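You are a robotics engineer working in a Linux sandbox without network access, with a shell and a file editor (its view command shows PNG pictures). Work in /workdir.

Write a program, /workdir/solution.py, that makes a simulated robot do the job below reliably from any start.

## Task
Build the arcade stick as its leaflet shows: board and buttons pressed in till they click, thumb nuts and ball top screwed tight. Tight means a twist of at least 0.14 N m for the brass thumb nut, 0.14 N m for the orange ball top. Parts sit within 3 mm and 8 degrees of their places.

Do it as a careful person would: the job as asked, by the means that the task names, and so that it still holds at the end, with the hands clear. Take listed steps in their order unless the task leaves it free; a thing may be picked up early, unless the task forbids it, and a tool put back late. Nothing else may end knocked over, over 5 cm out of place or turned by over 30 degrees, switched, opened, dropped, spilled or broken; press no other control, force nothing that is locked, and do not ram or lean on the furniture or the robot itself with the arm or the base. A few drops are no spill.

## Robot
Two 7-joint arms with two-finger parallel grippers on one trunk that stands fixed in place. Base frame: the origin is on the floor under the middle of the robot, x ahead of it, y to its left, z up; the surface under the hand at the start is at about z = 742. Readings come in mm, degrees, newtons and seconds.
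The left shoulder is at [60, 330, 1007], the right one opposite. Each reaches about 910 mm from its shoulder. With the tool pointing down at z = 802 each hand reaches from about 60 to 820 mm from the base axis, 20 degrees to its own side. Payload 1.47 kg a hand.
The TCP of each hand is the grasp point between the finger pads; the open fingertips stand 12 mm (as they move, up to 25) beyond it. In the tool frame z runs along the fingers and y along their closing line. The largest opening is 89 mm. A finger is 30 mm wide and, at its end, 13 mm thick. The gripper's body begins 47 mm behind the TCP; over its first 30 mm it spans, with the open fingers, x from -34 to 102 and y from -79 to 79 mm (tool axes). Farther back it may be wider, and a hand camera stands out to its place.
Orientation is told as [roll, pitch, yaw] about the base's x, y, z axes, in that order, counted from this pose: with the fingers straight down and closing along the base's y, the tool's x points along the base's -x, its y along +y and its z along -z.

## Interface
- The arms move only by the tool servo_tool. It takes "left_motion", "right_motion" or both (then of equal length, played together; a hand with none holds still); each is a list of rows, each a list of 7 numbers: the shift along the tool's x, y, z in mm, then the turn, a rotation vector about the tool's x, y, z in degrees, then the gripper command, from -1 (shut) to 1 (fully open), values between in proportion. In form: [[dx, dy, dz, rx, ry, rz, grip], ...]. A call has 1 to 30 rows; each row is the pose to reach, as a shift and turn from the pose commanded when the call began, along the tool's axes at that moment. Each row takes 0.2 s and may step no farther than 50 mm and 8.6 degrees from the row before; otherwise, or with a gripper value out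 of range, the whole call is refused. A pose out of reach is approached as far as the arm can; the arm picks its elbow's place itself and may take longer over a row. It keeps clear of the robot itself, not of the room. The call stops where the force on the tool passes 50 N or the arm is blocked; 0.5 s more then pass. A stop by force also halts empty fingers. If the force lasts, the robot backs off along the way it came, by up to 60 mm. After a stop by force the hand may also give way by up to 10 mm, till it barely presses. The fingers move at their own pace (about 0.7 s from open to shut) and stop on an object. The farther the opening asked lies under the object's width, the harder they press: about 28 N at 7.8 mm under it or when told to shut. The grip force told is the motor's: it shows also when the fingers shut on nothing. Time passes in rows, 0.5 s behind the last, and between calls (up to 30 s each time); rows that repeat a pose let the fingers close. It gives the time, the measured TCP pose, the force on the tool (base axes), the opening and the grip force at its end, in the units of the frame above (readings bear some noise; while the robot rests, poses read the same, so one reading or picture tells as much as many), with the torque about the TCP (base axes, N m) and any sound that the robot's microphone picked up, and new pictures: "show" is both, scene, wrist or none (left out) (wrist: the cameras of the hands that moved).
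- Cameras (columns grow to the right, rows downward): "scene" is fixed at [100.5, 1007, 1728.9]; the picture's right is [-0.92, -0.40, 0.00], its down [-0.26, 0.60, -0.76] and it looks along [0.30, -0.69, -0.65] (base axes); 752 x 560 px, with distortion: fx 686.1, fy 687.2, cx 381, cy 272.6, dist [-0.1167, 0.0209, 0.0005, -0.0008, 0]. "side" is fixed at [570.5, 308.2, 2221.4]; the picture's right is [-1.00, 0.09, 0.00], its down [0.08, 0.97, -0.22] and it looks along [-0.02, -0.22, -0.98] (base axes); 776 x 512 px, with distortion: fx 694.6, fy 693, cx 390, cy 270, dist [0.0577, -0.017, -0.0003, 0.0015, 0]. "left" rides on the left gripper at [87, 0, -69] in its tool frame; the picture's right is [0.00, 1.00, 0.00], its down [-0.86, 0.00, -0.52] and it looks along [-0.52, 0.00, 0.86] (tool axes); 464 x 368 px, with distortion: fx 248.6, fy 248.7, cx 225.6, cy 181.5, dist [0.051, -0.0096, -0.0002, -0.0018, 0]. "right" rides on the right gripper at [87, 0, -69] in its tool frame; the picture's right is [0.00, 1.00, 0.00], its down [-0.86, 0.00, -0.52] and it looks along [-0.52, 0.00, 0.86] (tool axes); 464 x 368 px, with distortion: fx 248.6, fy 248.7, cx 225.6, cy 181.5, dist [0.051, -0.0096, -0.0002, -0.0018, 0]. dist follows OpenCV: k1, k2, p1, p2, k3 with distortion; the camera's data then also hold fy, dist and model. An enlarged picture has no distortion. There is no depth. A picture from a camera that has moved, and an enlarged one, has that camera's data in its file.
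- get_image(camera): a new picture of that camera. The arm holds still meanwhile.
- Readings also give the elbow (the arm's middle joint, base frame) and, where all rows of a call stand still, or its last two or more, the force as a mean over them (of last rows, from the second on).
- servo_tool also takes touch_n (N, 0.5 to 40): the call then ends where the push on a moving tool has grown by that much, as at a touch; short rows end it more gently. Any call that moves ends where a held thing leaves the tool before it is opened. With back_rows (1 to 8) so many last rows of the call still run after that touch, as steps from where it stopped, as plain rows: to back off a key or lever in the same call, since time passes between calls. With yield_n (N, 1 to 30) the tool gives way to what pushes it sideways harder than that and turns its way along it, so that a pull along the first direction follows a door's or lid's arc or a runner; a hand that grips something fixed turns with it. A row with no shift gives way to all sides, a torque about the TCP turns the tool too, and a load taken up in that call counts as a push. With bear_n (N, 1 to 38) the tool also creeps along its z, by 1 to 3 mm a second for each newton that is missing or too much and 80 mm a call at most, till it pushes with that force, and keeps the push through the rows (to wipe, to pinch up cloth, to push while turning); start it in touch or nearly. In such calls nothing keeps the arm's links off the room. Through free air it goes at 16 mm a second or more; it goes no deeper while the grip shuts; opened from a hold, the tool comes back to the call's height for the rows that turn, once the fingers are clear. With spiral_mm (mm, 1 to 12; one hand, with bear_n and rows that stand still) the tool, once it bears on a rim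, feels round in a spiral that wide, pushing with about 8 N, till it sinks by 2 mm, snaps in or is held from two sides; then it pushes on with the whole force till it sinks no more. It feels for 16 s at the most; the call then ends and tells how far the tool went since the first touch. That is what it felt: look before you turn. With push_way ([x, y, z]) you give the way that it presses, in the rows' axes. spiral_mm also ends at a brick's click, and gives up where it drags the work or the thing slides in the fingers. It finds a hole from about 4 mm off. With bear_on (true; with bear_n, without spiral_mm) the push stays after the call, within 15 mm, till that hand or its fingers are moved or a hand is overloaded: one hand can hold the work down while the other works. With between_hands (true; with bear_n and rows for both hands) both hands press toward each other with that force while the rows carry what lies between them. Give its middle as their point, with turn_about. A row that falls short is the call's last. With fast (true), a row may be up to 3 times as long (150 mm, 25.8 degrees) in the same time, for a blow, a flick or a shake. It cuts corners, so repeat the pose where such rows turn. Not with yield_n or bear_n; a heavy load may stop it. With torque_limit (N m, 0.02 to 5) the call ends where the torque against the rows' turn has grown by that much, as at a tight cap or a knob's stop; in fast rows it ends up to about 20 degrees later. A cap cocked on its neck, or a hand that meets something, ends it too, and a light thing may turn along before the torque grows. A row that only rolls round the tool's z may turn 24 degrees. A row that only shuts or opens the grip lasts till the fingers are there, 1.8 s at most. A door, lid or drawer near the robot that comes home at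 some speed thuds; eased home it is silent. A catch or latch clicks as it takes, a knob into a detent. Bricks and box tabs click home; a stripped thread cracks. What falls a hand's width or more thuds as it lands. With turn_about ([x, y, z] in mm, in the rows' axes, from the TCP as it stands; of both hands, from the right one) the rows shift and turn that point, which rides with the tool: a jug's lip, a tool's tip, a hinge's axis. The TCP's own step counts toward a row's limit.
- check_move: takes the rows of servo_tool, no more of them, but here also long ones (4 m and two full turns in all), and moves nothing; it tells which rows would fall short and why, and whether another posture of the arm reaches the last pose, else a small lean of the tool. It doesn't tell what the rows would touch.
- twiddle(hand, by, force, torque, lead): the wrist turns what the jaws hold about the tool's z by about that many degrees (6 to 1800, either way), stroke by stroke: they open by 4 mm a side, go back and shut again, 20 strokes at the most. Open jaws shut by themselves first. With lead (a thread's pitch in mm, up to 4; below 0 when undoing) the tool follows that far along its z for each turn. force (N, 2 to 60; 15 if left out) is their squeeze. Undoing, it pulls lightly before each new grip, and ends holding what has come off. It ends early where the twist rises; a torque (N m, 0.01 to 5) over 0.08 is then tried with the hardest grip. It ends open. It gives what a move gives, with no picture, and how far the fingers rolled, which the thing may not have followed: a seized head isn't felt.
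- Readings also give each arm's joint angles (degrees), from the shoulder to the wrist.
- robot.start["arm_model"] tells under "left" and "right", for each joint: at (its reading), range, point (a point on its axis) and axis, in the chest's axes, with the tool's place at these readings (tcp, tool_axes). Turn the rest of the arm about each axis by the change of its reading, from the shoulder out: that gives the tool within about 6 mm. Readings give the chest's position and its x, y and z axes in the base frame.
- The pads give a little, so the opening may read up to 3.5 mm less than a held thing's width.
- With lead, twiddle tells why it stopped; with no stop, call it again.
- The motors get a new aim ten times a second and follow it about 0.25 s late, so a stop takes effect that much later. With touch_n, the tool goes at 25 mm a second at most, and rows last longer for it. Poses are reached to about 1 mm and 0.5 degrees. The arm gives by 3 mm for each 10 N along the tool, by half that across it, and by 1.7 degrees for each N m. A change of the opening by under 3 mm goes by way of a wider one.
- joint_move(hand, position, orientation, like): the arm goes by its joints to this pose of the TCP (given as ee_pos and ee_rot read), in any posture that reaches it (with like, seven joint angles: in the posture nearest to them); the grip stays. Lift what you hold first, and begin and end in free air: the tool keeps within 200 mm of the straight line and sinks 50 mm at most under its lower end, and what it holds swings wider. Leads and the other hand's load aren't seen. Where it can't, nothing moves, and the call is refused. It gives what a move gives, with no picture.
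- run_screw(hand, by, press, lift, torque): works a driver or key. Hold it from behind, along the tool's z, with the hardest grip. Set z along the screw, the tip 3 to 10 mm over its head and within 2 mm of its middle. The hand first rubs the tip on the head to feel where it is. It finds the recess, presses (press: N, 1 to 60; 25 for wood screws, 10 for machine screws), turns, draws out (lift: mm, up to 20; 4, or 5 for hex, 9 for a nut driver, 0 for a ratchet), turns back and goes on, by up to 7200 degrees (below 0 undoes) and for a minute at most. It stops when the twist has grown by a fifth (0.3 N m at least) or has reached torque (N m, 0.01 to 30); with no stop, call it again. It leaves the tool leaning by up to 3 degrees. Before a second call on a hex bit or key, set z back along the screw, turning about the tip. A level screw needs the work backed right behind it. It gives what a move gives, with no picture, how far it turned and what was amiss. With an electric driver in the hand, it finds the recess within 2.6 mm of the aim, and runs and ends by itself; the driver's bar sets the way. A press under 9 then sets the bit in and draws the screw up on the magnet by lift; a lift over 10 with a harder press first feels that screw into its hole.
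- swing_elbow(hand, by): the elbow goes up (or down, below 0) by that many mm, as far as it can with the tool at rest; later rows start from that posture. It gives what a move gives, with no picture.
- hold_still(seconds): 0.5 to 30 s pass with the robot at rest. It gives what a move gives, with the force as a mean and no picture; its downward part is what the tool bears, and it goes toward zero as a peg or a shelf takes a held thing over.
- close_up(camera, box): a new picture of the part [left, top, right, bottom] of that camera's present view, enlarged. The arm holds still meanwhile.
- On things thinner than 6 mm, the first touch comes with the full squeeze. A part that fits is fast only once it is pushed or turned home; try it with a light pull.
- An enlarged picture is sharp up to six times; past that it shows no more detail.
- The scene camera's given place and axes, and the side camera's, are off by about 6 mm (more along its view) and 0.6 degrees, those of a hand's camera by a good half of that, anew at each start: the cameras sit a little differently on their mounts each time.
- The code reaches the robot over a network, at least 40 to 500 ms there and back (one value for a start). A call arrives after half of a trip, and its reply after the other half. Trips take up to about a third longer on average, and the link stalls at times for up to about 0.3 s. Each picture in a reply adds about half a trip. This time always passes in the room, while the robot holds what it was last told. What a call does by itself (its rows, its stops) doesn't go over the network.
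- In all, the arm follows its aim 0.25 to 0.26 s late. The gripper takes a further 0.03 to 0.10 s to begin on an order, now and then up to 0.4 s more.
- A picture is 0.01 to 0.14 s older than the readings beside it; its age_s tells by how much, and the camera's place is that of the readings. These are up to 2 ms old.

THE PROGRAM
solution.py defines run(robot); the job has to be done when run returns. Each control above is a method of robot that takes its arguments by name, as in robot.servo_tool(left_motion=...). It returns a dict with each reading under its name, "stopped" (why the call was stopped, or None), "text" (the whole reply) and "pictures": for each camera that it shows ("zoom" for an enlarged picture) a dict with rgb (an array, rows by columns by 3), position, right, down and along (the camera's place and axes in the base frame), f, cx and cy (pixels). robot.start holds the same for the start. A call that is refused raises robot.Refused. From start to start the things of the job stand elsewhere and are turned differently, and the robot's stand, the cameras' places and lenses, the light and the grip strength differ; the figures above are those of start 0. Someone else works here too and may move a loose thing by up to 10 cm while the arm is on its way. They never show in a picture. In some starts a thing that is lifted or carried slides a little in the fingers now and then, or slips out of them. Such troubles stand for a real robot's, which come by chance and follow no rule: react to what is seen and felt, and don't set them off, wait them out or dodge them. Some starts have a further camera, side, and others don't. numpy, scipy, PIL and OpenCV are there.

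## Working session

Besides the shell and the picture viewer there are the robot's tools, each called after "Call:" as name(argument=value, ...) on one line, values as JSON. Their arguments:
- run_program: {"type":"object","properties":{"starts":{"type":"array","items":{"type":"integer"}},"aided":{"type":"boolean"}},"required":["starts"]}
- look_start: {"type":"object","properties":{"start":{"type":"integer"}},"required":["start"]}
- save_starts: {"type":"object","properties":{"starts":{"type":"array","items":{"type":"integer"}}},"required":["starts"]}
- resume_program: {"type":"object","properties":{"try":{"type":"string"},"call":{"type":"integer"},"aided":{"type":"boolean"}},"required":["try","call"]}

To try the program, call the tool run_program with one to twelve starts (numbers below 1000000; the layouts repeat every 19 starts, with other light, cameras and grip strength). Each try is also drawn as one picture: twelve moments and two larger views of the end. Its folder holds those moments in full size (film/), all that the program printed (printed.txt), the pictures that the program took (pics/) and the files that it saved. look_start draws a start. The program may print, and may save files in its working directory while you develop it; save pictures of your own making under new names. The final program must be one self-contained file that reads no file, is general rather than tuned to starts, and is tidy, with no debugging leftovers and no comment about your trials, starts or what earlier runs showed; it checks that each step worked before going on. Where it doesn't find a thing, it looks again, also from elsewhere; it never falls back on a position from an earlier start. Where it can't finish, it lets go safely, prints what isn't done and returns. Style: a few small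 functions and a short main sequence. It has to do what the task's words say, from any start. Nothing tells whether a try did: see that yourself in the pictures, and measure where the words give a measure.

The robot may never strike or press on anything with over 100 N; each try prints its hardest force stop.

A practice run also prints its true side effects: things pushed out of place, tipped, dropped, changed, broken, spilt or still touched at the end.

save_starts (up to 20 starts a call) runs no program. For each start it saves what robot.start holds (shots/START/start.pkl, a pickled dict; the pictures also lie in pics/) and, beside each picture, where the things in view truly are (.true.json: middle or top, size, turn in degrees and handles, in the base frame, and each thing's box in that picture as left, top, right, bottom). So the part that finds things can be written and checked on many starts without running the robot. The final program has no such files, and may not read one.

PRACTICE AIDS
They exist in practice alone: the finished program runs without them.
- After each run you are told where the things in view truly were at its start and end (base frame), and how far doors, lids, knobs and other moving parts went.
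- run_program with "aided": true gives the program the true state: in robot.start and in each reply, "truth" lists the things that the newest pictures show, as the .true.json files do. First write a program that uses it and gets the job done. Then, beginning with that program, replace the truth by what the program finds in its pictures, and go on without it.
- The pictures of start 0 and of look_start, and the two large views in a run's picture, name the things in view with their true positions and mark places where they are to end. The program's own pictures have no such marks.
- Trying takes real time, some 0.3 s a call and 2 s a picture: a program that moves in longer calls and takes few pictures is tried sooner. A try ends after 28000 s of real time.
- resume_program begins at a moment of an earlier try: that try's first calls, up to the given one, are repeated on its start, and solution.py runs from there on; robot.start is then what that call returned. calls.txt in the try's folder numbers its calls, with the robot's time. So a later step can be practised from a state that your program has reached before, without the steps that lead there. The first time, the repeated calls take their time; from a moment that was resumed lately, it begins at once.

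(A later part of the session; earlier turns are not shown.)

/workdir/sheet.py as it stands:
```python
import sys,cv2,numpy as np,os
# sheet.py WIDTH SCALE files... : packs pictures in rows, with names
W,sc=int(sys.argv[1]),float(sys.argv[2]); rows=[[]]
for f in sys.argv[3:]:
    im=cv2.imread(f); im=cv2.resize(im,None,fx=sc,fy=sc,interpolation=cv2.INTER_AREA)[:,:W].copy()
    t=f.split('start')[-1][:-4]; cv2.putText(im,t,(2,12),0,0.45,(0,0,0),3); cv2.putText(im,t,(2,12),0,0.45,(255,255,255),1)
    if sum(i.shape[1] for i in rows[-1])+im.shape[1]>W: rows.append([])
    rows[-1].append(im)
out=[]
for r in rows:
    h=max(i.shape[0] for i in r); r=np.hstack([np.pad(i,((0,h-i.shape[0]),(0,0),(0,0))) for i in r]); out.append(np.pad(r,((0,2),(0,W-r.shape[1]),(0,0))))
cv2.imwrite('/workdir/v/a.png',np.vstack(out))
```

```bash
cd /workdir && grep "_board\|SETBACK\|found board\|options advance" runs/028_start73/log.txt | cut -c1-190 | head -60; python3 sheet.py 1860 0.6 $(ls runs/028_start73/k*_board.jpg | sed -n 4,22p)
```

```text
 found board [([568, 112, 762], 0, 0.58), ([402, 340, 750], 0, 0.41), ([408, 367, 761], 90, 0.4), ([376, 342, 761], 90, 0.35), ([456, -344, 750], 0, 0.34)]
   options advance [(0, 'l', 13, 0, True), (0, 'l', 13, 0, True), (0, 'r', 13, 0, True), (0, 'r', 13, 0, True)]
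  k011_id_board q 0.71 [566.85, 111.85, 762.0] yaw -90.0 tilt 0.0 moved [-1.15, -0.15, 0.0]
   options advance [(10, 'l', 0, 0, True), (10, 'r', 0, 0, True), (10, 'l', 180, 0, True), (10, 'r', 180, 0, True)]
  k012_take_board q 0.61 [566.85, 111.96, 762.0] yaw -90.0 tilt 0.0 moved [-0.0, 0.11, 0.0]
  k013_check_grasp_board q 0.56 [566.57, 112.01, 791.1] yaw -91.3 tilt 0.0 moved [-0.18, -0.66, 0.0]
SETBACK the left hand didn't get there: stopped in row 14 (left hand): the held thing left the tool; the commanded pose is now the measured one
 found board [([420, -60, 762], 0, 0.42), ([402, 342, 750], 0, 0.18), ([414, -32, 762], 0, 0.19), ([426, -88, 762], 0, 0.18), ([398, -78, 762], 0, 0.16)]
  k015_id_board q 0.00 [566.0, 98.42, 762.0] yaw -90.1 tilt 0.0 moved [-0.85, -13.43, 0.0]
SETBACK the board isn't where it was expected
  k016_id_board q 0.34 [409.83, -68.21, 752.42] yaw 171.9 tilt 172.1 moved [-10.17, -8.21, -9.58] in case [-65.5, 38.6, 10.4]
SETBACK the board isn't where it was expected
SETBACK no board is in sight
 found board [([420, -60, 762], 0, 0.49), ([400, 340, 750], 0, 0.2), ([416, -32, 762], 0, 0.2), ([426, -88, 762], 0, 0.19), ([376, 344, 761], 90, 0.13)]
  k018_id_board q 0.00 [566.61, 101.72, 757.7] yaw -89.1 tilt 8.5 moved [-0.24, -10.13, -4.3]
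SETBACK the board isn't where it was expected
  k019_id_board q 0.58 [419.76, -58.83, 763.85] yaw 88.6 tilt 162.8 moved [-0.24, 1.17, 1.85] in case [-75.6, 47.9, 21.9]
   options advance [(828, 'l', -1, 0, False), (828, 'r', -1, 0, False), (836, 'l', -1, 10, False), (836, 'r', -1, 10, False)]
  k020_take_board q 0.35 [426.47, -58.3, 763.85] yaw 88.9 tilt 162.8 moved [6.71, 0.53, 0.0] in case [-76.6, 54.5, 21.9]
SETBACK the board has moved
 found board [([420, -60, 762], 0, 0.48), ([426, -88, 762], 0, 0.21), ([414, -32, 762], 0, 0.2), ([402, 340, 750], 0, 0.17), ([376, 342, 761], 90, 0.15)]
  k022_id_board q 0.44 [417.91, -58.8, 766.25] yaw 88.9 tilt 178.8 moved [-1.85, 0.03, 2.4] in case [-75.5, 46.0, 24.3]
SETBACK the board isn't where it was expected
  k023_id_board q 0.31 [418.09, -59.12, 762.0] yaw 88.4 tilt 0.0 moved [-1.91, 0.88, 0.0] in case [-75.2, 46.2, 20.0]
SETBACK the board isn't where it was expected
  k024_id_board q 0.49 [418.59, -58.3, 766.36] yaw 88.3 tilt 177.5 moved [-7.41, 29.7, 4.36] in case [-76.0, 46.7, 24.4]
  k025_id_board q 0.33 [423.11, -59.61, 762.0] yaw 85.7 tilt 0.0 moved [4.52, -1.3, -4.36] in case [-75.0, 51.3, 20.0]
SETBACK the board isn't where it was expected
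  k026_id_board q 0.00 [451.56, -57.69, 772.49] yaw -94.0 tilt 92.1 moved [37.56, -25.69, 10.49] in case [-78.9, 79.5, 30.5]
SETBACK the board isn't where it was expected
SETBACK no board is in sight
 found board [([420, -60, 762], 0, 0.43), ([402, 340, 750], 0, 0.18), ([414, -32, 762], 0, 0.19), ([426, -88, 762], 0, 0.18), ([310, -442, 761], 90, 0.16)]
  k028_id_board q 0.49 [421.47, -62.21, 771.17] yaw 85.1 tilt 175.1 moved [1.71, -3.38, 7.32] in case [-72.3, 49.8, 29.2]
SETBACK the board isn't where it was expected
  k029_id_board q 0.27 [311.38, -450.53, 768.15] yaw 85.3 tilt 96.6 moved [1.88, -8.72, 7.35]
SETBACK the board isn't where it was expected
  k030_id_board q 0.53 [418.78, -59.12, 763.76] yaw 87.4 tilt 170.8 moved [-1.22, 0.88, 1.76] in case [-75.2, 46.9, 21.8]
   options advance [(860, 'l', 177, 20, False), (860, 'r', 177, 20, False), (886, 'l', -3, 10, False), (886, 'r', -3, 10, False)]
  k031_take_board q 0.31 [417.75, -59.44, 763.76] yaw 86.2 tilt 170.8 moved [-1.03, -0.32, 0.0] in case [-74.8, 45.9, 21.8]
SETBACK the board has moved
 found board [([420, -60, 762], 0, 0.5), ([400, 342, 750], 0, 0.2), ([422, -32, 762], 0, 0.2), ([426, -88, 762], 0, 0.19), ([376, 338, 761], 90, 0.13)]
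  k033_id_board q 0.78 [419.65, -59.08, 763.36] yaw 88.5 tilt 164.3 moved [0.86, 0.04, -0.4] in case [-75.3, 47.8, 21.4]
   options advance [(845, 'l', -2, 0, False), (845, 'r', -2, 0, False), (847, 'l', -2, 10, False), (847, 'r', -2, 10, False)]
  k034_take_board q 0.30 [419.24, -59.0, 763.36] yaw 89.6 tilt 164.3 moved [-0.41, 0.08, -0.0] in case [-75.4, 47.4, 21.4]
SETBACK the board has moved
 found board [([418, -60, 762], 0, 0.49), ([426, -88, 762], 0, 0.21), ([400, 342, 750], 0, 0.18), ([414, -32, 762], 0, 0.2), ([404, 371, 761], 90, 0.16)]
  k036_id_board q 0.72 [419.81, -59.16, 763.13] yaw -91.5 tilt 163.4 moved [0.16, -0.08, -0.23] in case [-75.3, 47.9, 21.1]
   options advance [(841, 'l', -2, 0, False), (841, 'r', -2, 0, False), (845, 'l', -2, 10, False), (845, 'r', -2, 10, False)]
  k037_take_board q 0.21 [411.36, -59.85, 763.13] yaw -92.0 tilt 163.4 moved [-8.45, -0.69, -0.0] in case [-74.0, 39.6, 21.1]
SETBACK the board has moved
 found board [([418, -60, 762], 0, 0.43), ([414, -32, 762], 0, 0.19), ([405, 340, 761], 90, 0.17), ([420, -88, 762], 0, 0.18), ([312, -438, 761], 90, 0.17)]
  k039_id_board q 0.36 [424.42, -45.54, 766.83] yaw 174.7 tilt 178.0 moved [4.61, 13.63, 3.7] in case [-89.2, 51.6, 24.8]
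SETBACK the board isn't where it was expected
  k040_id_board q 0.41 [386.93, 350.15, 760.08] yaw 122.0 tilt 176.8 moved [-18.24, 10.64, -0.72]
  k041_id_board q 0.43 [387.53, 348.01, 760.48] yaw 123.4 tilt 170.5 moved [0.6, -2.14, 0.4]
SETBACK the board isn't where it was expected
  k042_id_board q 0.67 [419.89, -58.98, 763.33] yaw 88.5 tilt 163.0 moved [1.89, 1.02, 1.33] in case [-75.4, 48.0, 21.3]
   options advance [(837, 'l', -1, 0, False), (837, 'r', -1, 0, False), (840, 'l', -1, 10, False), (840, 'r', -1, 10, False)]
  k043_take_board q 0.29 [419.13, -58.92, 763.33] yaw 88.6 tilt 163.0 moved [-0.76, 0.05, -0.0] in case [-75.4, 47.2, 21.3]
SETBACK the board has moved
```

View /workdir/v/a.png

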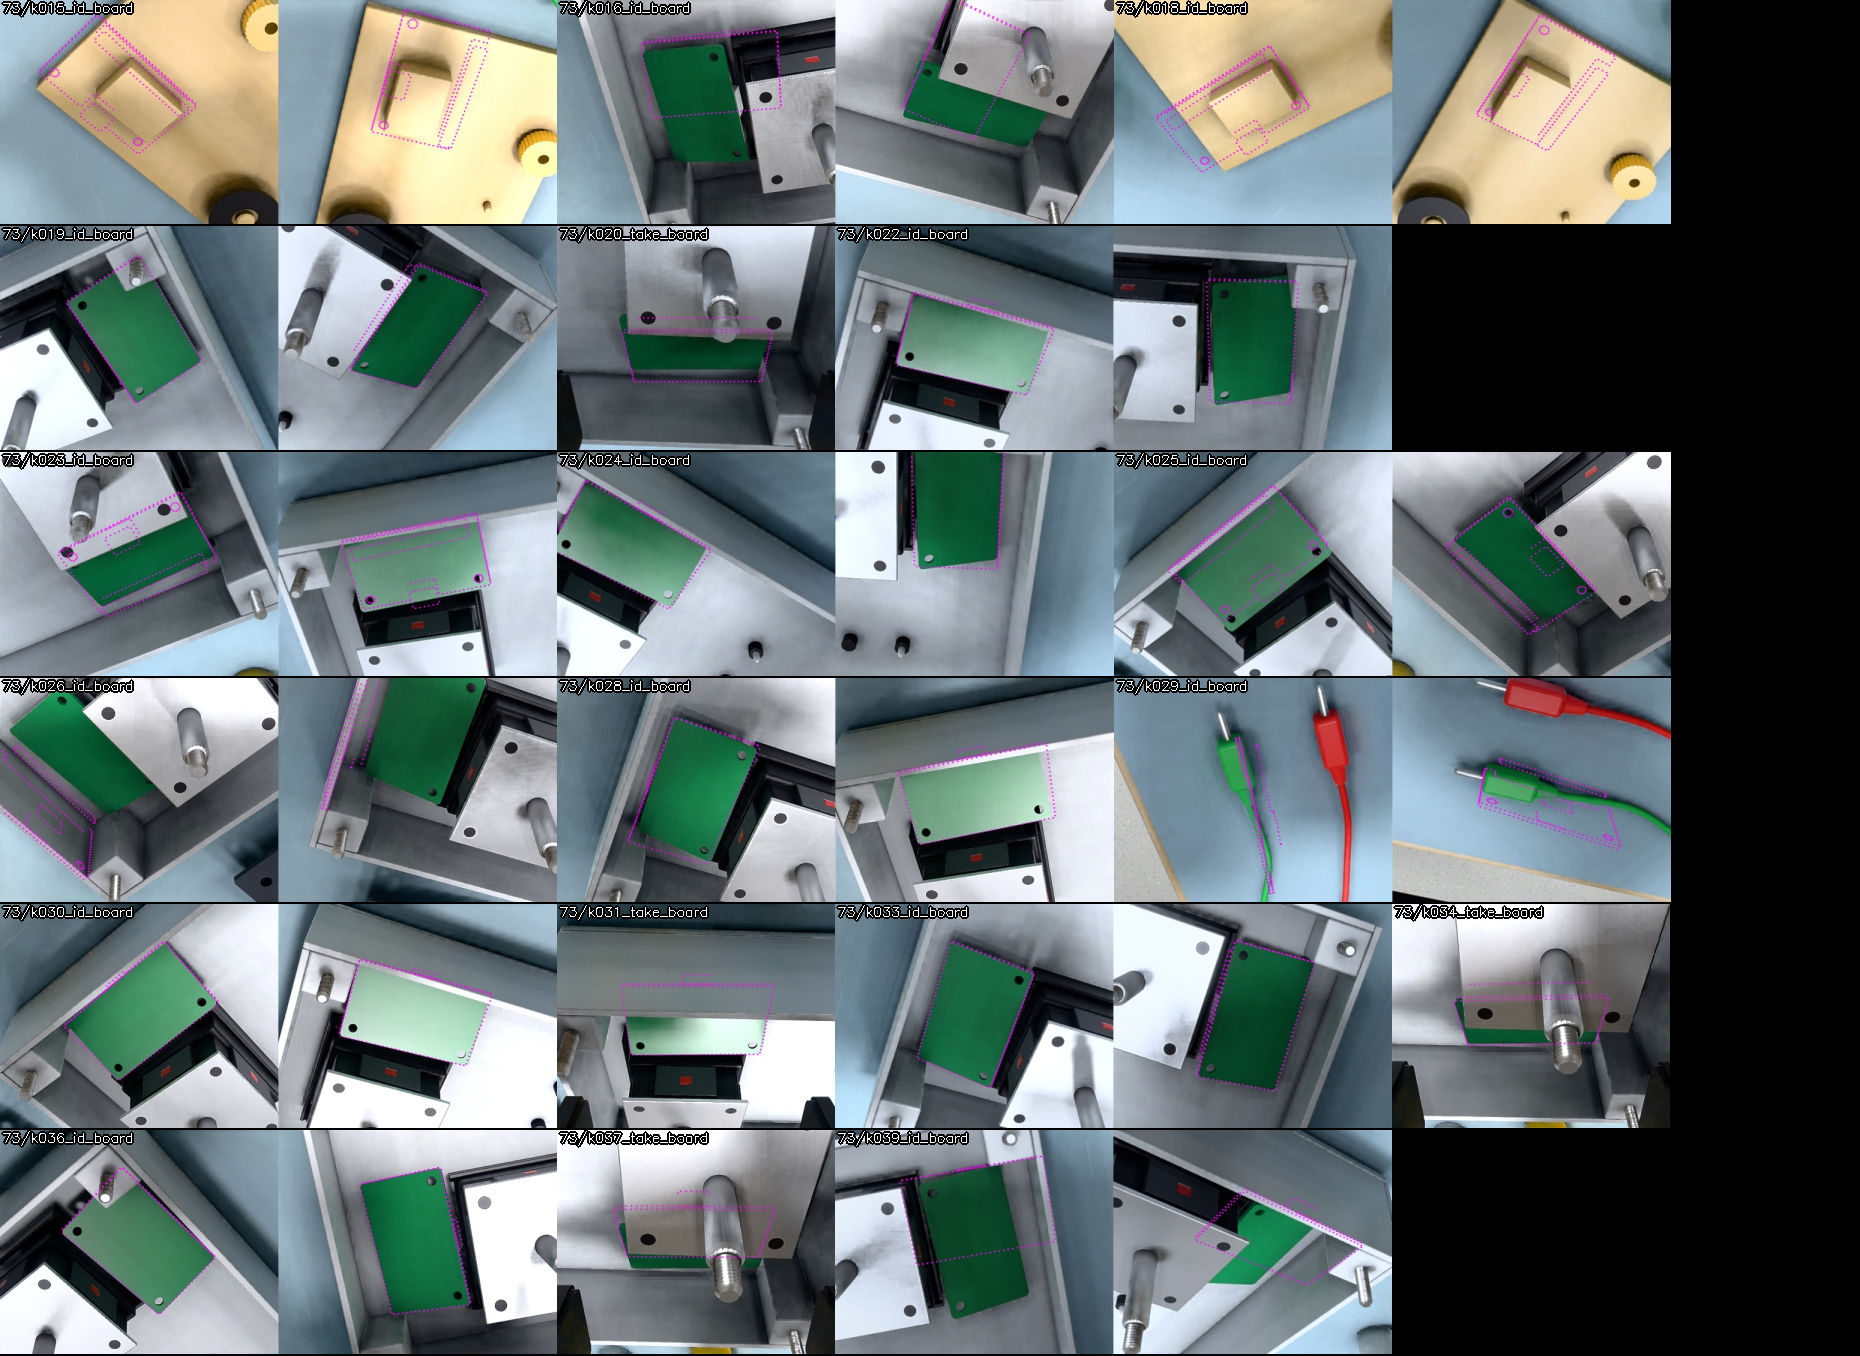

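```bash
cd /workdir && ls && wc -l src/* && cat lg.sh ctx.sh
```

```text
M007.pkl
ax.py
build.py
core.py
ctx.sh
dev.py
ed1.py
ed10.py
ed11.py
ed12.py
ed13.py
ed14.py
ed2.py
ed3.py
ed4.py
ed5.py
ed6.py
ed7.py
ed8.py
ed9.py
exp.py
exp014.py
exp016.py
geo.py
hooks.py
layouts.py
lg.sh
lib0.py
mock.py
mont.py
off.py
offl.py
pg.py
pics
runs
shapes.py
sheet.py
shots
slid.py
slips.py
sm.py
solution.py
src
src_017
src_018
src_019
src_020
src_022
src_023
src_026
src_027
src_028
st.py
start0
sub.py
t1.py
t10.py
t11.py
t12.py
t13.py
t14.py
t15.py
t16.py
t17.py
t18.py
t19.py
t2.py
t20.py
t21.py
t22.py
t23.py
t24.py
t25.py
t26.py
t3.py
t4.py
t5.py
t6.py
t7.py
t8.py
t9.py
ti.py
tl.py
tw.py
v
var1.py
var2.py
var3.py
var4.py
var5.py
var6.py
var7.py
  178 src/a_geometry.py
  137 src/b_kit.py
  252 src/c_pictures.py
  167 src/d_bench.py
  238 src/e_arms.py
  511 src/f_job.py
 1483 total
#!/bin/bash
# lg.sh RUN START STEP N [EXCLUDE]
awk "/^STEP $3 /{f=1} f" runs/$1_start$2/log.txt | grep -v "scan<\|^ found\|park<\|${5:-options}" | sed -E 's/ j\[[^]]*\]//; s/ \[[0-9]+\] / /; s/; the commanded pose.*//; s/the force on the tool changed by as much as was asked/TOUCH/; s/<go_to_best//; s/<mount//g' | cut -c1-170 | head -$4
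#!/bin/bash
# ctx.sh RUN START PATTERN BEFORE AFTER [WIDTH]
grep -v "scan<\|^ found\|options\|park<" runs/$1_start$2/log.txt | sed -E 's/ j\[[^]]*\]//; s/ \[[0-9]+\] / /; s/; the commanded pose.*//; s/the force on the tool changed by as much as was asked/TOUCH/' | grep -B$4 -A$5 -m${7:-1} -E "$3" | cut -c1-${6:-190}
```

```bash
cd /workdir && cat src/d_bench.py
```

```text
# ---------------------------------------------------------------- the map of the bench

CELL, BORDER = 2.0, 80
GRID = np.stack(np.mgrid[160:900:CELL, -640:580:CELL, TABLE:TABLE + 1], -1)[:, :, 0]
ROWS, COLUMNS = SIZE = GRID.shape[:2]


def cell_of(points):
    cells = np.round((np.asarray(points)[..., :2] - GRID[0, 0, :2]) / CELL).astype(int)
    return tuple(np.moveaxis(np.clip(cells, 0, np.subtract(SIZE, 1)), -1, 0))


@dataclass(eq=False)
class Match:
    """A place where a part may be."""
    part: Part
    pose: np.ndarray
    score: float

    @cached_property
    def middle(self):
        return carry(self.pose, self.part.middle)

    def is_near(self, point):
        return norm((self.middle - point)[:2]) < 14


class Scan:
    """Views of the bench that overlap. What they agree on at some level is at that level."""

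    def __init__(self, views):
        self.views, self.layers = views, {}
        self.steepness = [np.uint8(255 * ((view.eye[2] - TABLE) / norm(GRID - view.eye, axis=2)) ** 3)
                          for view in views]

    def slices(self, images, z):
        """The images as they fall on the level z, each with a mask of the cells that it shows."""
        corners = np.float32([(-20, -20), (-20, 20), (20, -20), (20, 20)])
        for view, image in zip(self.views, images):
            cells = corners + np.float32(cell_of(view.eye)[::-1])
            pixels = view.project(np.c_[GRID[0, 0, :2] + CELL * cells[:, ::-1], [TABLE + z] * 4])
            warp = cv2.getPerspectiveTransform(np.float32(pixels), cells)
            yield [np.float32(cv2.warpPerspective(layer, warp, SIZE[::-1])) for layer in (image, view.clear)]

    def layer(self, colour, z):
        """In what share of the views each cell has the colour or, without one, an edge in each of four directions."""
        if (colour, z) not in self.layers:
            total, count, images = 0, 30, [view.coloured(colour) if colour else view.rgb for view in self.views]
            for (image, seen), weight in zip(self.slices(images, z), self.steepness):
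                if not colour:
                    image, seen = edge_images(image), cv2.erode(seen, None)
                total, count = total + seen * weight * image, count + seen * weight
            self.layers[colour, z] = [np.pad(share, BORDER) for share in np.uint8(total / count).reshape(-1, *SIZE)]
        return self.layers[colour, z]

    def support(self, edges, colour=None):
        """How well the views show the edges, or the colour along them, when they are shifted to each cell."""
        total = np.zeros(SIZE, np.uint16)
        ways = direction_of(edges[:, 4], edges[:, 3]) * (not colour)
        for row, column, level, way in np.int32(np.c_[np.round(edges[:, :3] / (CELL, CELL, 4)), ways]):
            total += self.layer(colour, 4 * level)[way][BORDER + row:, BORDER + column:][:ROWS, :COLUMNS]
        return total / np.float32(255 * len(edges))

    def scores(self, part, poses):
        """For each cell, how well the part matches there in the best of the poses, and which one that is."""
        best, which = np.zeros(SIZE, np.float32), np.zeros(SIZE, int)
        for k, pose in enumerate(poses):
            edges = placed(pose, part.shape.outline(carry(inv(pose), 500 * UP)))
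            edges = edges[abs(edges[:, 5]) < 0.8]
            score = self.support(edges[::len(edges) // 80 + 1]) * (1 if tilt_of(pose) < 1 else 0.8)
            for colour, spots in part.spots.items():
                score *= self.support(placed(pose, spots), colour)
            which[score > best], best = k, np.maximum(best, score)
        return best, which

    def search(self, part, poses, count, discount=0.0):
        """The best matches of the part in any of the poses, with their scores less the discount for their cells."""
        (best, which), found = self.scores(part, poses), []
        best -= discount
        for _ in range(count):
            cell = np.unravel_index(best.argmax(), SIZE)
            found.append((nudged(poses[which[cell]], GRID[cell]), best[cell]))
            best[norm(GRID - GRID[cell], axis=2) < min(part.radius + 12, 28)] = 0
        return found

    def heights(self):
        """Over each cell, the lowest level through which the bare mat or the tray is seen."""
        heights = np.full(SIZE, 300, np.float32)
        mat, wood = ([cv2.morphologyEx(view.coloured(colour), cv2.MORPH_OPEN, np.ones((size, size)))
                      for view in self.views] for colour, size in [("mat", 3), ("wood", 7)])
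        for z in (230, 180, 140, 110, 90, 70, 55, 42, 32, 24, 16, TRAY, 0):
            bare = map(np.maximum, mat, wood) if z else mat
            heights[sum(seen * image for image, seen in self.slices(bare, z)) > 400] = z
        before_edge = np.cumsum(heights < 30, axis=0) == 0
        return np.where(before_edge & (GRID[..., 0] < 330), heights.clip(max=30), heights)


def footprint(part, pose, margin):
    mask = np.ones(SIZE, np.uint8)
    cv2.fillConvexPoly(mask, cv2.convexHull(np.int32(cell_of(part.shape.hull(pose))[::-1]).T.copy()), 0)
    return CELL * cv2.distanceTransform(mask, cv2.DIST_L2, 5) <= margin


def hand_points(opening, lean):
    """Points on the fingers, the gripper, its camera and the wrist, which hangs low when the hand leans."""
    tip, y = fingertip(opening), opening / 2
    half = [(x, y + out, tip - back) for x in range(-15, 16, 5) for out, back in [(0, 0), (6, 0), (13, 10), (28, 34)]]
    half += [(x, y, z) for x, z in [(-34, -77), (-34, -47), (0, -47), (34, -47)] for y in (10, 33, 56, 79)]
    half += [(x, y, -47) for x in (56, 79, 102) for y in (8, 25)]
    half += [(x, y, z) for x, y in [(-50, 0), (-35, 35), (0, 50), (35, 35)] for z in (-120, -180, -240)]
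    half += [(-50 - lean, y, z) for y in (15, 45) for z in (-240, -300)]
    return np.vstack([half, np.multiply(half, (1, -1, 1))])


class Bench:
    """How high things stand over each cell of the bench, and where parts have been taken from."""

    def __init__(self):
        self.heights = np.full(SIZE, 300, np.float32)
        self.emptied, self.stands = np.zeros(SIZE, bool), np.zeros(SIZE, bool)

    def renew(self, heights):
        """The stands are of the tray's wood, so the pictures don't show their height."""
        self.heights = np.where(self.stands, heights.clip(STAND + 8), heights)

    def stamp(self, part, pose):
        self.heights[footprint(part, pose, 4)] = part.shape.hull(pose)[:, 2].max() - TABLE

    def stamp_case(self, case, steps):
        """Enters the case as it is after these steps, with the nuts standing for their studs."""
        cells, levels = footprint(CASE, case, 3), np.arange(2, 120, 3)
        columns = carry(inv(case), GRID[cells])[:, None] + levels[:, None] * UP
        solid = CASE.shape.contains(columns, 3) | (levels <= (LID if is_covered(steps) else TRAY))
        for part, place in steps + [(NUT, (*stud, LID)) for stud in STUDS]:
            solid |= part.shape.contains(columns - place, 2)
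        self.heights[cells] = (solid * levels).max(1)

    def clear(self, part, pose):
        cells, level = footprint(part, pose, 6), part.shape.lowest(pose) - TABLE
        self.heights[cells] = np.minimum(self.heights[cells], max(0, round(level) - 6))
        self.emptied |= footprint(part, pose, 20)
        self.stands |= norm(GRID + STAND * UP - pose[:3, 3], axis=2) < 11 * (level == STAND)

    def bareness(self, point, radius):
        """The share of a circle round the point on which nothing stands."""
        return np.mean(self.heights[cell_of(circle(point, radius))] <= 16)

    def way_out(self, point, radius, floor):
        """The short shift that brings a circle round the point farthest from what stands above the floor."""
        def clutter(shift):
            rings = np.vstack([circle(point + share * shift, radius + 10) for share in (0.5, 1, 1.5)])
            return (self.heights[cell_of(rings)] - floor).clip(0, 20).sum()

        return min(circle(0 * UP, 30, 12)[:, :3], key=clutter)

    def crowding(self, tools, opening, target, floor=0.0):
        """For each pose of the tool, how much of what stands above the floor would be in its way or hide the target."""
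        openings = np.broadcast_to(opening, len(tools))
        points = np.array([carry(tool, hand_points(gap, 180 - tilt_of(tool))) for tool, gap in zip(tools, openings)])
        sight = np.array([np.linspace(target, carry(tool, CAMERA), 28)[3:] for tool in tools])
        cost = 6.0 * (TABLE + self.heights[cell_of(sight)] > sight[..., 2]).sum(1)
        for size, weight in [(3, 1.0), (9, 0.15)]:
            tops = cv2.dilate(self.heights, np.ones((size, size)))[cell_of(points)]
            cost += weight * np.clip(TABLE + tops + size - points[..., 2], 0, 25).sum(1, where=tops > floor)
        return cost
```

```bash
cd /workdir && cat src/f_job.py
```

```text
# ---------------------------------------------------------------- grasps

BRUSH = 2.0                # how far the shut fingertips may be aimed into what a part lies on
PITCHES = (-20, 65)        # between these the hand clears the mat


@dataclass(eq=False)
class Grasp:
    part: Part
    tool: np.ndarray
    width: float
    held: np.ndarray               # the part's pose in the tool's frame
    risk: float = 0.0              # a cost for holding less well than others
    shut: float = 0.0              # the opening that the fingers are told to close to

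    def tool_for(self, pose):
        return pose @ inv(self.held)

    @property
    def opening(self):
        """With which the fingers come down."""
        return self.width + (8 if self.part is PANEL else 14)

    @property
    def pitch(self):
        """The tool's pitch at which the part is upright."""
        return np.degrees(np.arctan2(self.held[0, 2], -self.held[2, 2]))

    @property
    def lean_left(self):
        """How far from upright the part must be set down."""
        return abs(self.pitch - np.clip(self.pitch, *PITCHES))


def above_table(tool, width, points=()):
    """How far the fingertips, or the lowest of the points, are above the table."""
    corners = carry(tool, [(x, 0, fingertip(width)) for x in (-15, 15)])
    return np.vstack([corners, *points])[:, 2].min() - TABLE


def panel_grasps(pose, pitch=45):
    """The fingers are too wide for the holes, but with the tool pitched a corner of each goes into one."""
    depth = min(9, pose[2, 3] + 2.7 - TABLE)
    for a, b in combinations(np.array(HOLES["red"] + HOLES["yellow"]), 2):
        width = norm(b - a) - 2 * np.sqrt(15 ** 2 - depth ** 2)
        for flip in (-90, 90):
            tool = tool_pose(0 * UP, np.degrees(np.arctan2(*(b - a)[::-1])) + flip, pitch)
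            tool = centred(tool, (-15, 0, fingertip(width)), np.r_[(a + b) / 2, 3 - depth])
            yield Grasp(PANEL, pose @ tool, width, inv(tool), risk=1.8 * (64 - norm(b - a)))


def flat_grasps(part, pose, pitch=20):
    """The fingertips would ride over a thin part that lies flat, so it is pinched lightly between their corners."""
    width = part.grips[0][1]
    for yaw in ANY_TURN:
        tool = centred(tool_pose(0 * UP, yaw, pitch), (-15, 0, fingertip(width)), pose[:3, 3] - BRUSH * UP)
        yield Grasp(part, tool, width, inv(tool) @ upright(pose[:3, 3], yaw), shut=width - 3.5)


def grasps(part, pose, floor):
    """The ways to take the part: from above or with a lean, mid-pad or off it, and always square to its axis."""
    turns = np.arange(0, 360, part.period or 15)
    if not part.period and 10 < tilt_of(pose) < 170:
        turns = np.degrees(np.arctan2(pose[2, 1], pose[2, 0])) + np.array([0, 180])
    for turn, (across, width), pitch, aside in product(turns, part.grips, (-20, -10, 0, 10, 20, 30), (0, -8, 8)):
        jaws = pose @ upright(0 * UP, turn + across)
        if abs(jaws[2, 1]) < 0.4:
            tool = tool_pose(0 * UP, heading_of(jaws), pitch)
            tool = centred(tool, (aside, 0, fingertip(width) - part.bite), carry(pose, part.band * UP))
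            shortfall = max(0, floor - above_table(tool, width))
            risk = 1.5 * abs(aside) + shortfall + 20 * max(0, shortfall + 1 - part.bite - min(3, part.height / 4))
            tool = raised(tool, max(0, shortfall - BRUSH))
            yield Grasp(part, tool, width, inv(tool) @ pose @ upright(0 * UP, turn), risk)


def grasps_for(part, pose, floor):
    if part is WASHER and tilt_of(pose) < 3 and pose[2, 3] < TABLE + floor + 1.5:
        return list(flat_grasps(part, pose))
    return list(panel_grasps(pose) if part is PANEL else grasps(part, pose, floor))


def is_seated(part, pose, seat):
    """Whether the part is in its place, or needs only to be pressed or screwed home."""
    offset = inv(seat) @ pose
    turned = part.period and abs(wrap(yaw_of(offset), part.period)) > 4
    slack = part.depths[1] + 1 if part.crown or part.lead else max(2.5, part.depths[1] / 4)
    play = 8 if part is PANEL else 2.8
    return norm(offset[:2, 3]) < play and offset[2, 3] < slack and tilt_of(offset) < 8 and not turned


# ---------------------------------------------------------------- the job

TRIES = 10                 # for each step of the leaflet
CROWDED = 200              # from this cost on, the hand feels its way
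AIMS = [0 * UP, *circle(0 * UP, 0.9, 6)[[0, 2, 4, 1, 3, 5], :3]]       # for a part that doesn't go in at once


class Job:
    def __init__(self, robot):
        self.rig = Rig(robot)
        self.arms = [Arm(self.rig, "left"), Arm(self.rig, "right")]
        self.bench, self.is_calibrated = Bench(), False
        self.arm = self.case = self.grasp = self.first_scan = None
        self.shaft = 0 * UP                             # how far the lever's shaft stands from its place
        self.surveys, self.setbacks, self.matches, self.missed, self.done = 0, 0, [], [], []
        self.last_seen, self.visited = None, []         # the present part's pose, and the poses tried for it
        self.balked = []                                # the tool's poses in which the fingers didn't get hold of it

    @property
    def covered(self):
        return is_covered(self.done)

    @property
    def landmark(self):
        """What the case is known by, and how high up that is."""
        return (lid_with(self.done), RIM) if self.covered else (CASE, 0)

    def on_case(self, point):
        return self.case is not None and CASE_ROOM.contains(carry(inv(self.case), point))

    def floor_under(self, part, pose):
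        """The level of what is round the part: the mat, the tray or the lid."""
        if self.covered and self.on_case(carry(pose, part.middle)):
            return LID
        return TRAY * (part.shape.lowest(pose) > TABLE + TRAY - 2.5)

    def use(self, arm):
        for other in self.arms:
            if other is not arm:
                other.park()
        self.arm = arm
        return arm

    def go_to_best(self, options):
        """Of the options (cost, arm, poses to visit, label), starts on the best that can be done; gives its label."""
        now, may_unwind = {arm: arm.pose for arm in self.arms}, not self.grasp or self.grasp.part is not PANEL

        def rating(option):
            cost, arm, poses, _ = option
            effort = norm((poses[0] - now[arm])[:3, 3]) + abs(arm.winding(poses[0]) - arm.winding(now[arm]))
            repeats = sum(norm((poses[0] - pose)[:3] * (1, 1, 1, 0.03)) < 0.6
                          for other, pose in self.visited if other is arm)
            return cost + effort / 25 + 40 * repeats + arm.strain(poses[0]) + arm.strain(poses[-1])

        rated = sorted(((rating(option), option) for option in options), key=lambda pair: pair[0])
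        for total, (cost, arm, poses, label) in rated[:40]:
            if total < np.inf and self.use(arm).can_visit(poses, may_unwind):
                self.visited.append((arm, poses[0]))
                arm.travel(poses[0], **{"touch_n": 12} if cost >= CROWDED else {})
                return label
        raise Setback("no hand can get there")

    # Finding things

    def scan(self):
        """Views of the whole bench, each time from other places."""
        views, aside = [], (0, 60, -40)[self.surveys % 3]
        stops = [(390, 450), (390, 250), (390, 50), (560, 50), (560, 250), (560, 450)]
        for arm in self.arms:
            self.use(arm).set_opening(0)
            for winding, route in [(38, stops), (200, stops[::-1])]:
                for x, y in route:
                    tcp = np.array([x, arm.side * (y + aside), TABLE + 245])
                    arm.move(*arm.route(arm.pose, arm.wound(tcp, winding)))
                    views.append(arm.look())
        self.surveys += 1
        return views

    def survey(self):
        """Maps the bench, and notes where the case is and where the parts that are left may be."""
        views = self.scan()
        if not self.is_calibrated:
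            panel = Scan(views).search(PANEL, resting(PANEL, [STAND], [0]), 1)[0][0]
            for arm in self.arms[::-1]:
                panel = self.use(arm).calibrate(panel)
        scan, self.is_calibrated, self.matches = Scan(views), True, []
        self.first_scan = self.first_scan or scan
        self.bench.renew(scan.heights())
        if self.case is None:
            part, level = self.landmark
            self.locate_case(raised(scan.search(part, resting(part, [level], [0]), 1)[0][0], -level))
        for part, count in Counter(part for part, _ in STEPS[len(self.done):]).items():
            matches = self.look_for(part, scan)
            self.matches += matches
            for match in sorted(matches, key=lambda match: -match.score)[:count]:
                self.bench.stamp(part, match.pose)

    def look_for(self, part, scan):
        """The part's likeliest places. One that has got lost isn't likely where something looked like it before."""
        is_lost = part is STEPS[len(self.done)][0] and (self.last_seen is not None or self.setbacks > 1)
        lid = (LID,) * self.covered
        poses = resting(part, part.levels + lid, [0]) + resting(part, (0, TRAY, *lid) if is_lost else [0], part.tilts)
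        sought, before = FALLEN_LEVER if is_lost and part is LEVER else part, 0.0
        if is_lost:
            before = cv2.dilate(self.first_scan.scores(sought, poses)[0], None)
            before[self.bench.emptied] = np.median(before)
        found = scan.search(sought, poses, 9 if part is NUT else 5, 0.6 * before)
        return [self.weigh(part, *match) for match in found]

    def weigh(self, part, pose, score):
        """A match counts for less among other things, and for nothing where its like is already built in."""
        match = Match(part, pose, score)
        if not self.on_case(match.middle):
            match.score *= 0.6 + 0.4 * self.bench.bareness(match.middle, part.radius + 12)
        if any(other is part and match.is_near(carry(self.case, place)) for other, place in self.done):
            match.score = 0
        return match

    def rating(self, match):
        """Low where the part was missed before or another one matches better."""
        doubts = [other for other in self.matches if other.score > match.score]
        doubts += [other for other in self.missed if other.part is match.part]
        return match.score * 0.6 ** sum(match.is_near(other.middle) for other in doubts)

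    def find(self, part):
        """Looks closely at the likeliest places of the part till it is there; gives its pose."""
        if self.last_seen is not None:
            with suppress(NotThere):
                return self.inspect(part, self.last_seen)
        likely = sorted((match for match in self.matches if match.part is part), key=self.rating, reverse=True)[:3]
        for match in [match for match in likely if self.rating(match) > 0.5 * self.rating(likely[0])]:
            self.matches.remove(match)
            with suppress(NotThere):
                return self.inspect(part, match.pose)
            self.missed.append(match)
        raise Setback(f"no {part.name} is in sight")

    def inspect(self, part, guess):
        """Gives the part's pose near the guess; looks once more if it was seen only at the pictures' border."""
        for _ in range(2):
            middle = carry(guess, part.middle)
            floor = (TABLE + LID) * (self.covered and self.on_case(middle))
            guess, quality = identify(self.views_of(part, guess), part, guess, floor)
            if norm(carry(guess, part.middle) - middle) < 12 or not 0.75 * part.match < quality < part.sure:
                break
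        if quality < part.match:
            raise NotThere(f"the {part.name} isn't where it was expected")
        return guess

    def views_of(self, part, guess):
        """Close pictures from two sides, or from all round a loose ball."""
        middle, views = carry(guess, part.middle), []
        count, likeness = (3, 0.72) if part is BALL and middle[2] < TABLE + 80 else (2, 0.89)
        for _ in range(count):
            options = []
            for arm in self.arms:
                tools = [arm.facing(middle, 225 + 0.7 * part.radius, *turn) for turn in product(ANY_TURN, (0, -20, 20))]
                tools = [tool for tool in tools
                         if all((tool @ arm.mount)[:3, 2] @ view.camera[:3, 2] < likeness for view in views)]
                options += [(crowding + 180 - tilt_of(tool), arm, [tool], None)
                            for tool, crowding in zip(tools, self.bench.crowding(tools, 89, middle))]
                arm.set_opening(89)
            self.go_to_best(options)
            views.append(self.arm.look_at(part, guess))
        return views

    def locate_case(self, guess):
        (part, level), self.case = self.landmark, None
        self.case = raised(self.inspect(part, raised(guess, level)), -level)

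    def follow_case(self):
        """Sees where the covered case is now, from where the hand stands."""
        part, level = self.landmark
        seen, quality = track(self.arm.look(), part, raised(self.case, level))
        self.case = raised(seen, -level) if quality > 0.9 * part.match else None
        if self.case is None:
            raise Setback("the case has moved")

    # Taking and carrying

    def advance(self, part, pose, goals):
        """Brings the part to one of the goals, or to where it is easier to take; gives the pose in which it is left."""
        self.bench.clear(part, pose)
        self.matches = [match for match in self.matches if not match.is_near(carry(pose, part.middle))]
        grasp, direct = self.go_to_best(self.ways_to_take(part, pose, goals))
        if self.take(grasp, pose):
            self.balked = []
            return self.insert(goals) if direct else self.set_down()
        self.balked.append(grasp.tool)
        return pose if len(self.balked) < 2 or part is PANEL else self.drag(part, pose)

    def ways_to_take(self, part, pose, goals):
        """Options labelled with a grasp, and with whether it lets the part go straight to one of the goals."""
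        floor = self.floor_under(part, pose)
        ways = grasps_for(part, pose, floor)
        tools, openings = [way.tool for way in ways], [way.opening for way in ways]
        costs = self.bench.crowding(tools, openings, carry(pose, part.middle), floor)
        for (grasp, cost), arm in product(zip(ways, costs), self.arms):
            cost += grasp.risk + 80 * sum(abs(tool[:3, 1] @ grasp.tool[:3, 1]) > 0.7 for tool in self.balked)
            path = [raised(grasp.tool, 45), grasp.tool]
            if abs(grasp.pitch) < part.lean:
                for end in sorted((grasp.tool_for(self.case @ goal) for goal in goals), key=arm.strain)[:2]:
                    yield cost, arm, [*path, end], (grasp, True)
            if part is not PANEL:
                yield cost + 60 + 5 * grasp.lean_left + 180 - tilt_of(grasp.tool), arm, path, (grasp, False)

    def take(self, grasp, pose):
        """Has a last look at the part, and picks it up; tells whether it came up with the fingers."""
        arm, part = self.arm, grasp.part
        arm.work_fingers(grasp.opening)
        seen, quality = track(arm.look_at(part, pose), part, pose)
        if quality < 0.8 * part.match:
            raise Setback(f"the {part.name} has moved")
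        tool = nudged(grasp.tool, (seen - pose)[:3, 3])
        arm.settle(raised(tool, part.bite + min(12, part.height - part.band) + 4), 1.0)
        if arm.lower(tool, 4) > part.bite:
            return False
        if self.rig.reply["stopped"]:
            arm.move(raised(arm.pose, max(0, fingertip(grasp.width) - fingertip(arm.opening) - BRUSH)))
        arm.work_fingers(grasp.shut)
        grasp.held = inv(arm.pose) @ tool @ grasp.held
        if 3 < arm.opening < grasp.width + 8 and not arm.move(raised(arm.pose, 30), step=10, touch_n=12):
            with suppress(Setback):
                self.check_grasp(grasp)
                self.grasp = grasp
                return True
        arm.lower(raised(tool, 3), 4)
        arm.let_go()
        return False

    def drag(self, part, pose):
        """Slides a part that is hemmed in towards more room, with the shut fingertips on its top; gives its pose."""
        floor = self.floor_under(part, pose)
        top = np.r_[carry(pose, part.middle)[:2], part.shape.hull(pose)[:, 2].max()]
        shift, self.balked = self.bench.way_out(top, part.radius, floor), []
        tools = [centred(tool_pose(top, yaw, pitch), (-pitch / 2, 0, fingertip(0)), top)
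                 for yaw, pitch in product(ANY_TURN, (0, 30))]
        self.touch(tools, self.bench.crowding(tools, 0, top, floor) + [180 - tilt_of(tool) for tool in tools], 8, 3)
        self.arm.move(nudged(self.arm.pose, shift), step=3, bear_n=4)
        self.arm.move(raised(self.arm.pose, 25), step=8)
        return nudged(pose, 0.7 * shift)

    def touch(self, tools, costs, height, force):
        """Comes down with shut fingers from the height over one of the poses, till they push with the force."""
        for arm in self.arms:
            arm.set_opening(0)
        tool = self.go_to_best([(cost, arm, [raised(tool, 35), tool], tool)
                                for arm in self.arms for tool, cost in zip(tools, costs)])
        self.arm.settle(raised(tool, height), 1.0)
        self.arm.lower(raised(tool, -8), force)

    def check_grasp(self, grasp):
        """Makes sure that the part is still in the fingers, and sees how it sits there."""
        arm, part, guess = self.arm, grasp.part, self.arm.pose @ grasp.held
        if arm.opening < grasp.width / 2:
            raise Setback(f"the {part.name} has slipped out")
        view = arm.look_at(part, guess)
        level, free = track(view, part, guess), max(free_fits([view], part, [guess]), key=lambda fit: fit[1])
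        slid = abs(free[0] - level[0])[2, 3] > 1.6 or norm(turn_of(free[0] @ inv(level[0]))) > 2
        pose, quality = free if slid and free[1] > level[1] + 0.14 or part is PANEL else level
        if quality < 0.7 * part.match:
            raise Setback(f"the {part.name} isn't held as it should be")
        grasp.held = inv(arm.pose) @ pose

    def free_spots(self):
        """Poses of the tool, with costs, that stand the held part as upright as can be where both hands reach it."""
        opening, grasp, part = self.arm.opening, self.grasp, self.grasp.part
        room = CELL * cv2.distanceTransform(np.uint8(self.bench.heights == 0), cv2.DIST_L2, 5)[::10, ::10].ravel()
        spots = GRID[::10, ::10].reshape(-1, 3)
        costs = 2 * (part.radius + 35 - room).clip(0) + norm(spots - (500, 0, TABLE), axis=1) / 8
        for k in costs.argsort()[:24]:
            tools = [tool_pose(spots[k], yaw, np.clip(grasp.pitch, *PITCHES)) for yaw in ANY_TURN]
            tools = [centred(tool, carry(grasp.held, part.middle), spots[k]) for tool in tools]
            height = above_table(tools[0], opening, part.shape.hull(tools[0] @ grasp.held))
            tools = [raised(tool, 0.5 - height) for tool in tools]
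            yield from zip(costs[k] + self.bench.crowding(tools, opening + 10, spots[k]), tools)

    def set_down(self):
        """Stands the held part on a free spot, or lays the panel back where it was; gives its pose."""
        arm, grasp, part = self.arm, self.grasp, self.grasp.part
        spots = [(CROWDED, grasp.tool_for(self.last_seen))] if part is PANEL else self.free_spots()
        arm.lower(self.go_to_best([(cost, arm, [raised(tool, 45), tool], tool) for cost, tool in spots]), 4)
        pose = arm.pose @ grasp.held
        return self.release(levelled(part, pose) if tilt_of(pose) < 30 else pose)

    def release(self, pose):
        self.arm.let_go()
        self.grasp, self.last_seen = None, pose
        return pose

    # Putting together

    def insert(self, goals):
        """Brings the held part to one of the goals, which are poses in the case's frame, and lets it go there."""
        arm, grasp, part = self.arm, self.grasp, self.grasp.part
        entry, caught, free = part.depths
        tools = [grasp.tool_for(self.case @ goal) for goal in goals]
        goal = self.go_to_best([(0, arm, [raised(tool, entry + 15), tool], goal) for tool, goal in zip(tools, goals)])
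        self.rig.clicked = False
        for aim in AIMS:
            if self.covered:
                self.follow_case()
            self.check_grasp(grasp)
            tool = nudged(grasp.tool_for(self.case @ goal), aim)
            if 180 - tilt_of(tool) > part.lean + 10:
                raise Setback(f"the {part.name} has turned in the fingers")
            arm.settle(raised(tool, entry + 2), 0.4)
            if arm.feel_in(raised(tool, free), caught - free, part is WASHER) or self.rig.clicked:
                break
            arm.move(raised(arm.pose, 15), step=5)
        else:
            raise Setback(f"the {part.name} doesn't go in")
        pose = self.release(raised(self.case @ goal, 1.5 * bool(part.crown) + 4 * bool(part.lead)))
        if self.covered:
            self.follow_case()
        elif part is not PANEL:
            self.locate_case(self.case)
        return pose

    def press(self, part, seat):
        """Presses the part home with shut fingers till it clicks."""
        tcp = carry(seat, (part.crown + fingertip(0)) * UP)
        tools = [tool_pose(tcp, yaw_of(seat) + turn) for turn in ((0, 180) if part is BOARD else ANY_TURN)]
        for force in (10, 25):
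            if not self.rig.clicked:
                self.touch(tools, np.zeros(len(tools)), min(part.depths[1], 10) + 3, force)
        if not self.rig.clicked and self.inspect(part, seat)[2, 3] > seat[2, 3] + 0.7:
            raise Setback(f"the {part.name} didn't click")

    def screw(self, part, pose, place):
        """Turns the part down its thread till it is seated and tight."""
        tight, width = False, part.grips[0][1]
        for _ in range(4):
            tcp = carry(pose, (part.band - part.bite + 1 + fingertip(width)) * UP)
            tools = [(arm, arm.wound(tcp, 170)) for arm in self.arms]
            tool = self.go_to_best([(0, arm, [raised(tool, 35), tool], tool) for arm, tool in tools])
            arm = self.arm
            arm.set_opening(width + 12)
            arm.settle(raised(tool, part.height), 0.6)
            arm.lower(tool, 5)
            arm.work_fingers(0)
            if tight:
                arm.twiddle(-240, force=40, lead=-part.lead)
                arm.work_fingers(0)
            arm.bear(3)
            tight = arm.tighten(part.lead)
            arm.let_go()
            self.case = nudged(self.case, (arm.pose - tool)[:3, 3] * (1, 1, 0))
            self.follow_case()
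            pose = self.inspect(part, self.case @ frame(place))
            if tight and pose[2, 3] < TABLE + place[2] + 1.8:
                return
        raise Setback(f"the {part.name} doesn't come tight")

    def mount(self, part, place):
        """Brings a part to its place, if need be by way of the bench, and makes it fast there."""
        for arm in self.arms:
            if arm.is_twisted:
                arm.park()
        self.bench.stamp_case(self.case, self.done)
        pose = self.find(part)
        for _ in range(9):
            self.last_seen, seat = pose, self.case @ frame(place)
            if is_seated(part, pose, seat):
                return self.fasten(part, pose, place)
            # The wrist can't give the panel half a turn in one grasp, so then it is first laid crosswise on the case.
            crosswise = part is PANEL and abs(yaw_of(inv(seat) @ pose)) > 130
            goals = CROSSWISE if crosswise else [upright(place, turn) for turn in part.turns]
            pose = self.advance(part, pose, goals)
            if not (part.crown and self.rig.clicked):
                pose = self.inspect(part, pose)
        raise Setback(f"the {part.name} doesn't go into its place")

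    def fasten(self, part, pose, place):
        if part.crown:
            self.press(part, self.case @ frame(place))
        if part.lead:
            self.screw(part, pose, place)
        if part is PANEL:
            self.case = raised(pose, -RIM)
        if part is SLEEVE:
            self.shaft = (carry(inv(self.case), carry(pose, part.middle)) - place) * (1, 1, 0)

    # Recovering

    def empty_hand(self):
        if self.grasp and self.arm.opening > 3:
            self.set_down()
        self.grasp = None

    def build_in(self, part, place):
        """Does one step of the leaflet; after each setback it looks over the bench and tries again."""
        self.rig.clicked, self.setbacks, self.last_seen, self.visited, self.balked = False, 0, None, [], []
        while True:
            try:
                self.empty_hand()
                if not self.is_calibrated or self.setbacks:
                    self.survey()
                self.mount(part, place + self.shaft)
                return self.done.append((part, place))
            except Setback as setback:
                self.setbacks += 1
                if self.setbacks == TRIES:
                    raise
                print(f"Looking again: {setback}.")

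    def withdraw(self):
        for step in (self.empty_hand, *[arm.park for arm in self.arms]):
            with suppress(Setback):
                step()


def run(robot):
    job = Job(robot)
    try:
        for part, place in STEPS:
            job.build_in(part, place)
        print("The arcade stick is built.")
    except Setback as setback:
        print(f"Stopped, since {setback}. Not done: {', '.join(part.name for part, _ in STEPS[len(job.done):])}.")
    job.withdraw()
```

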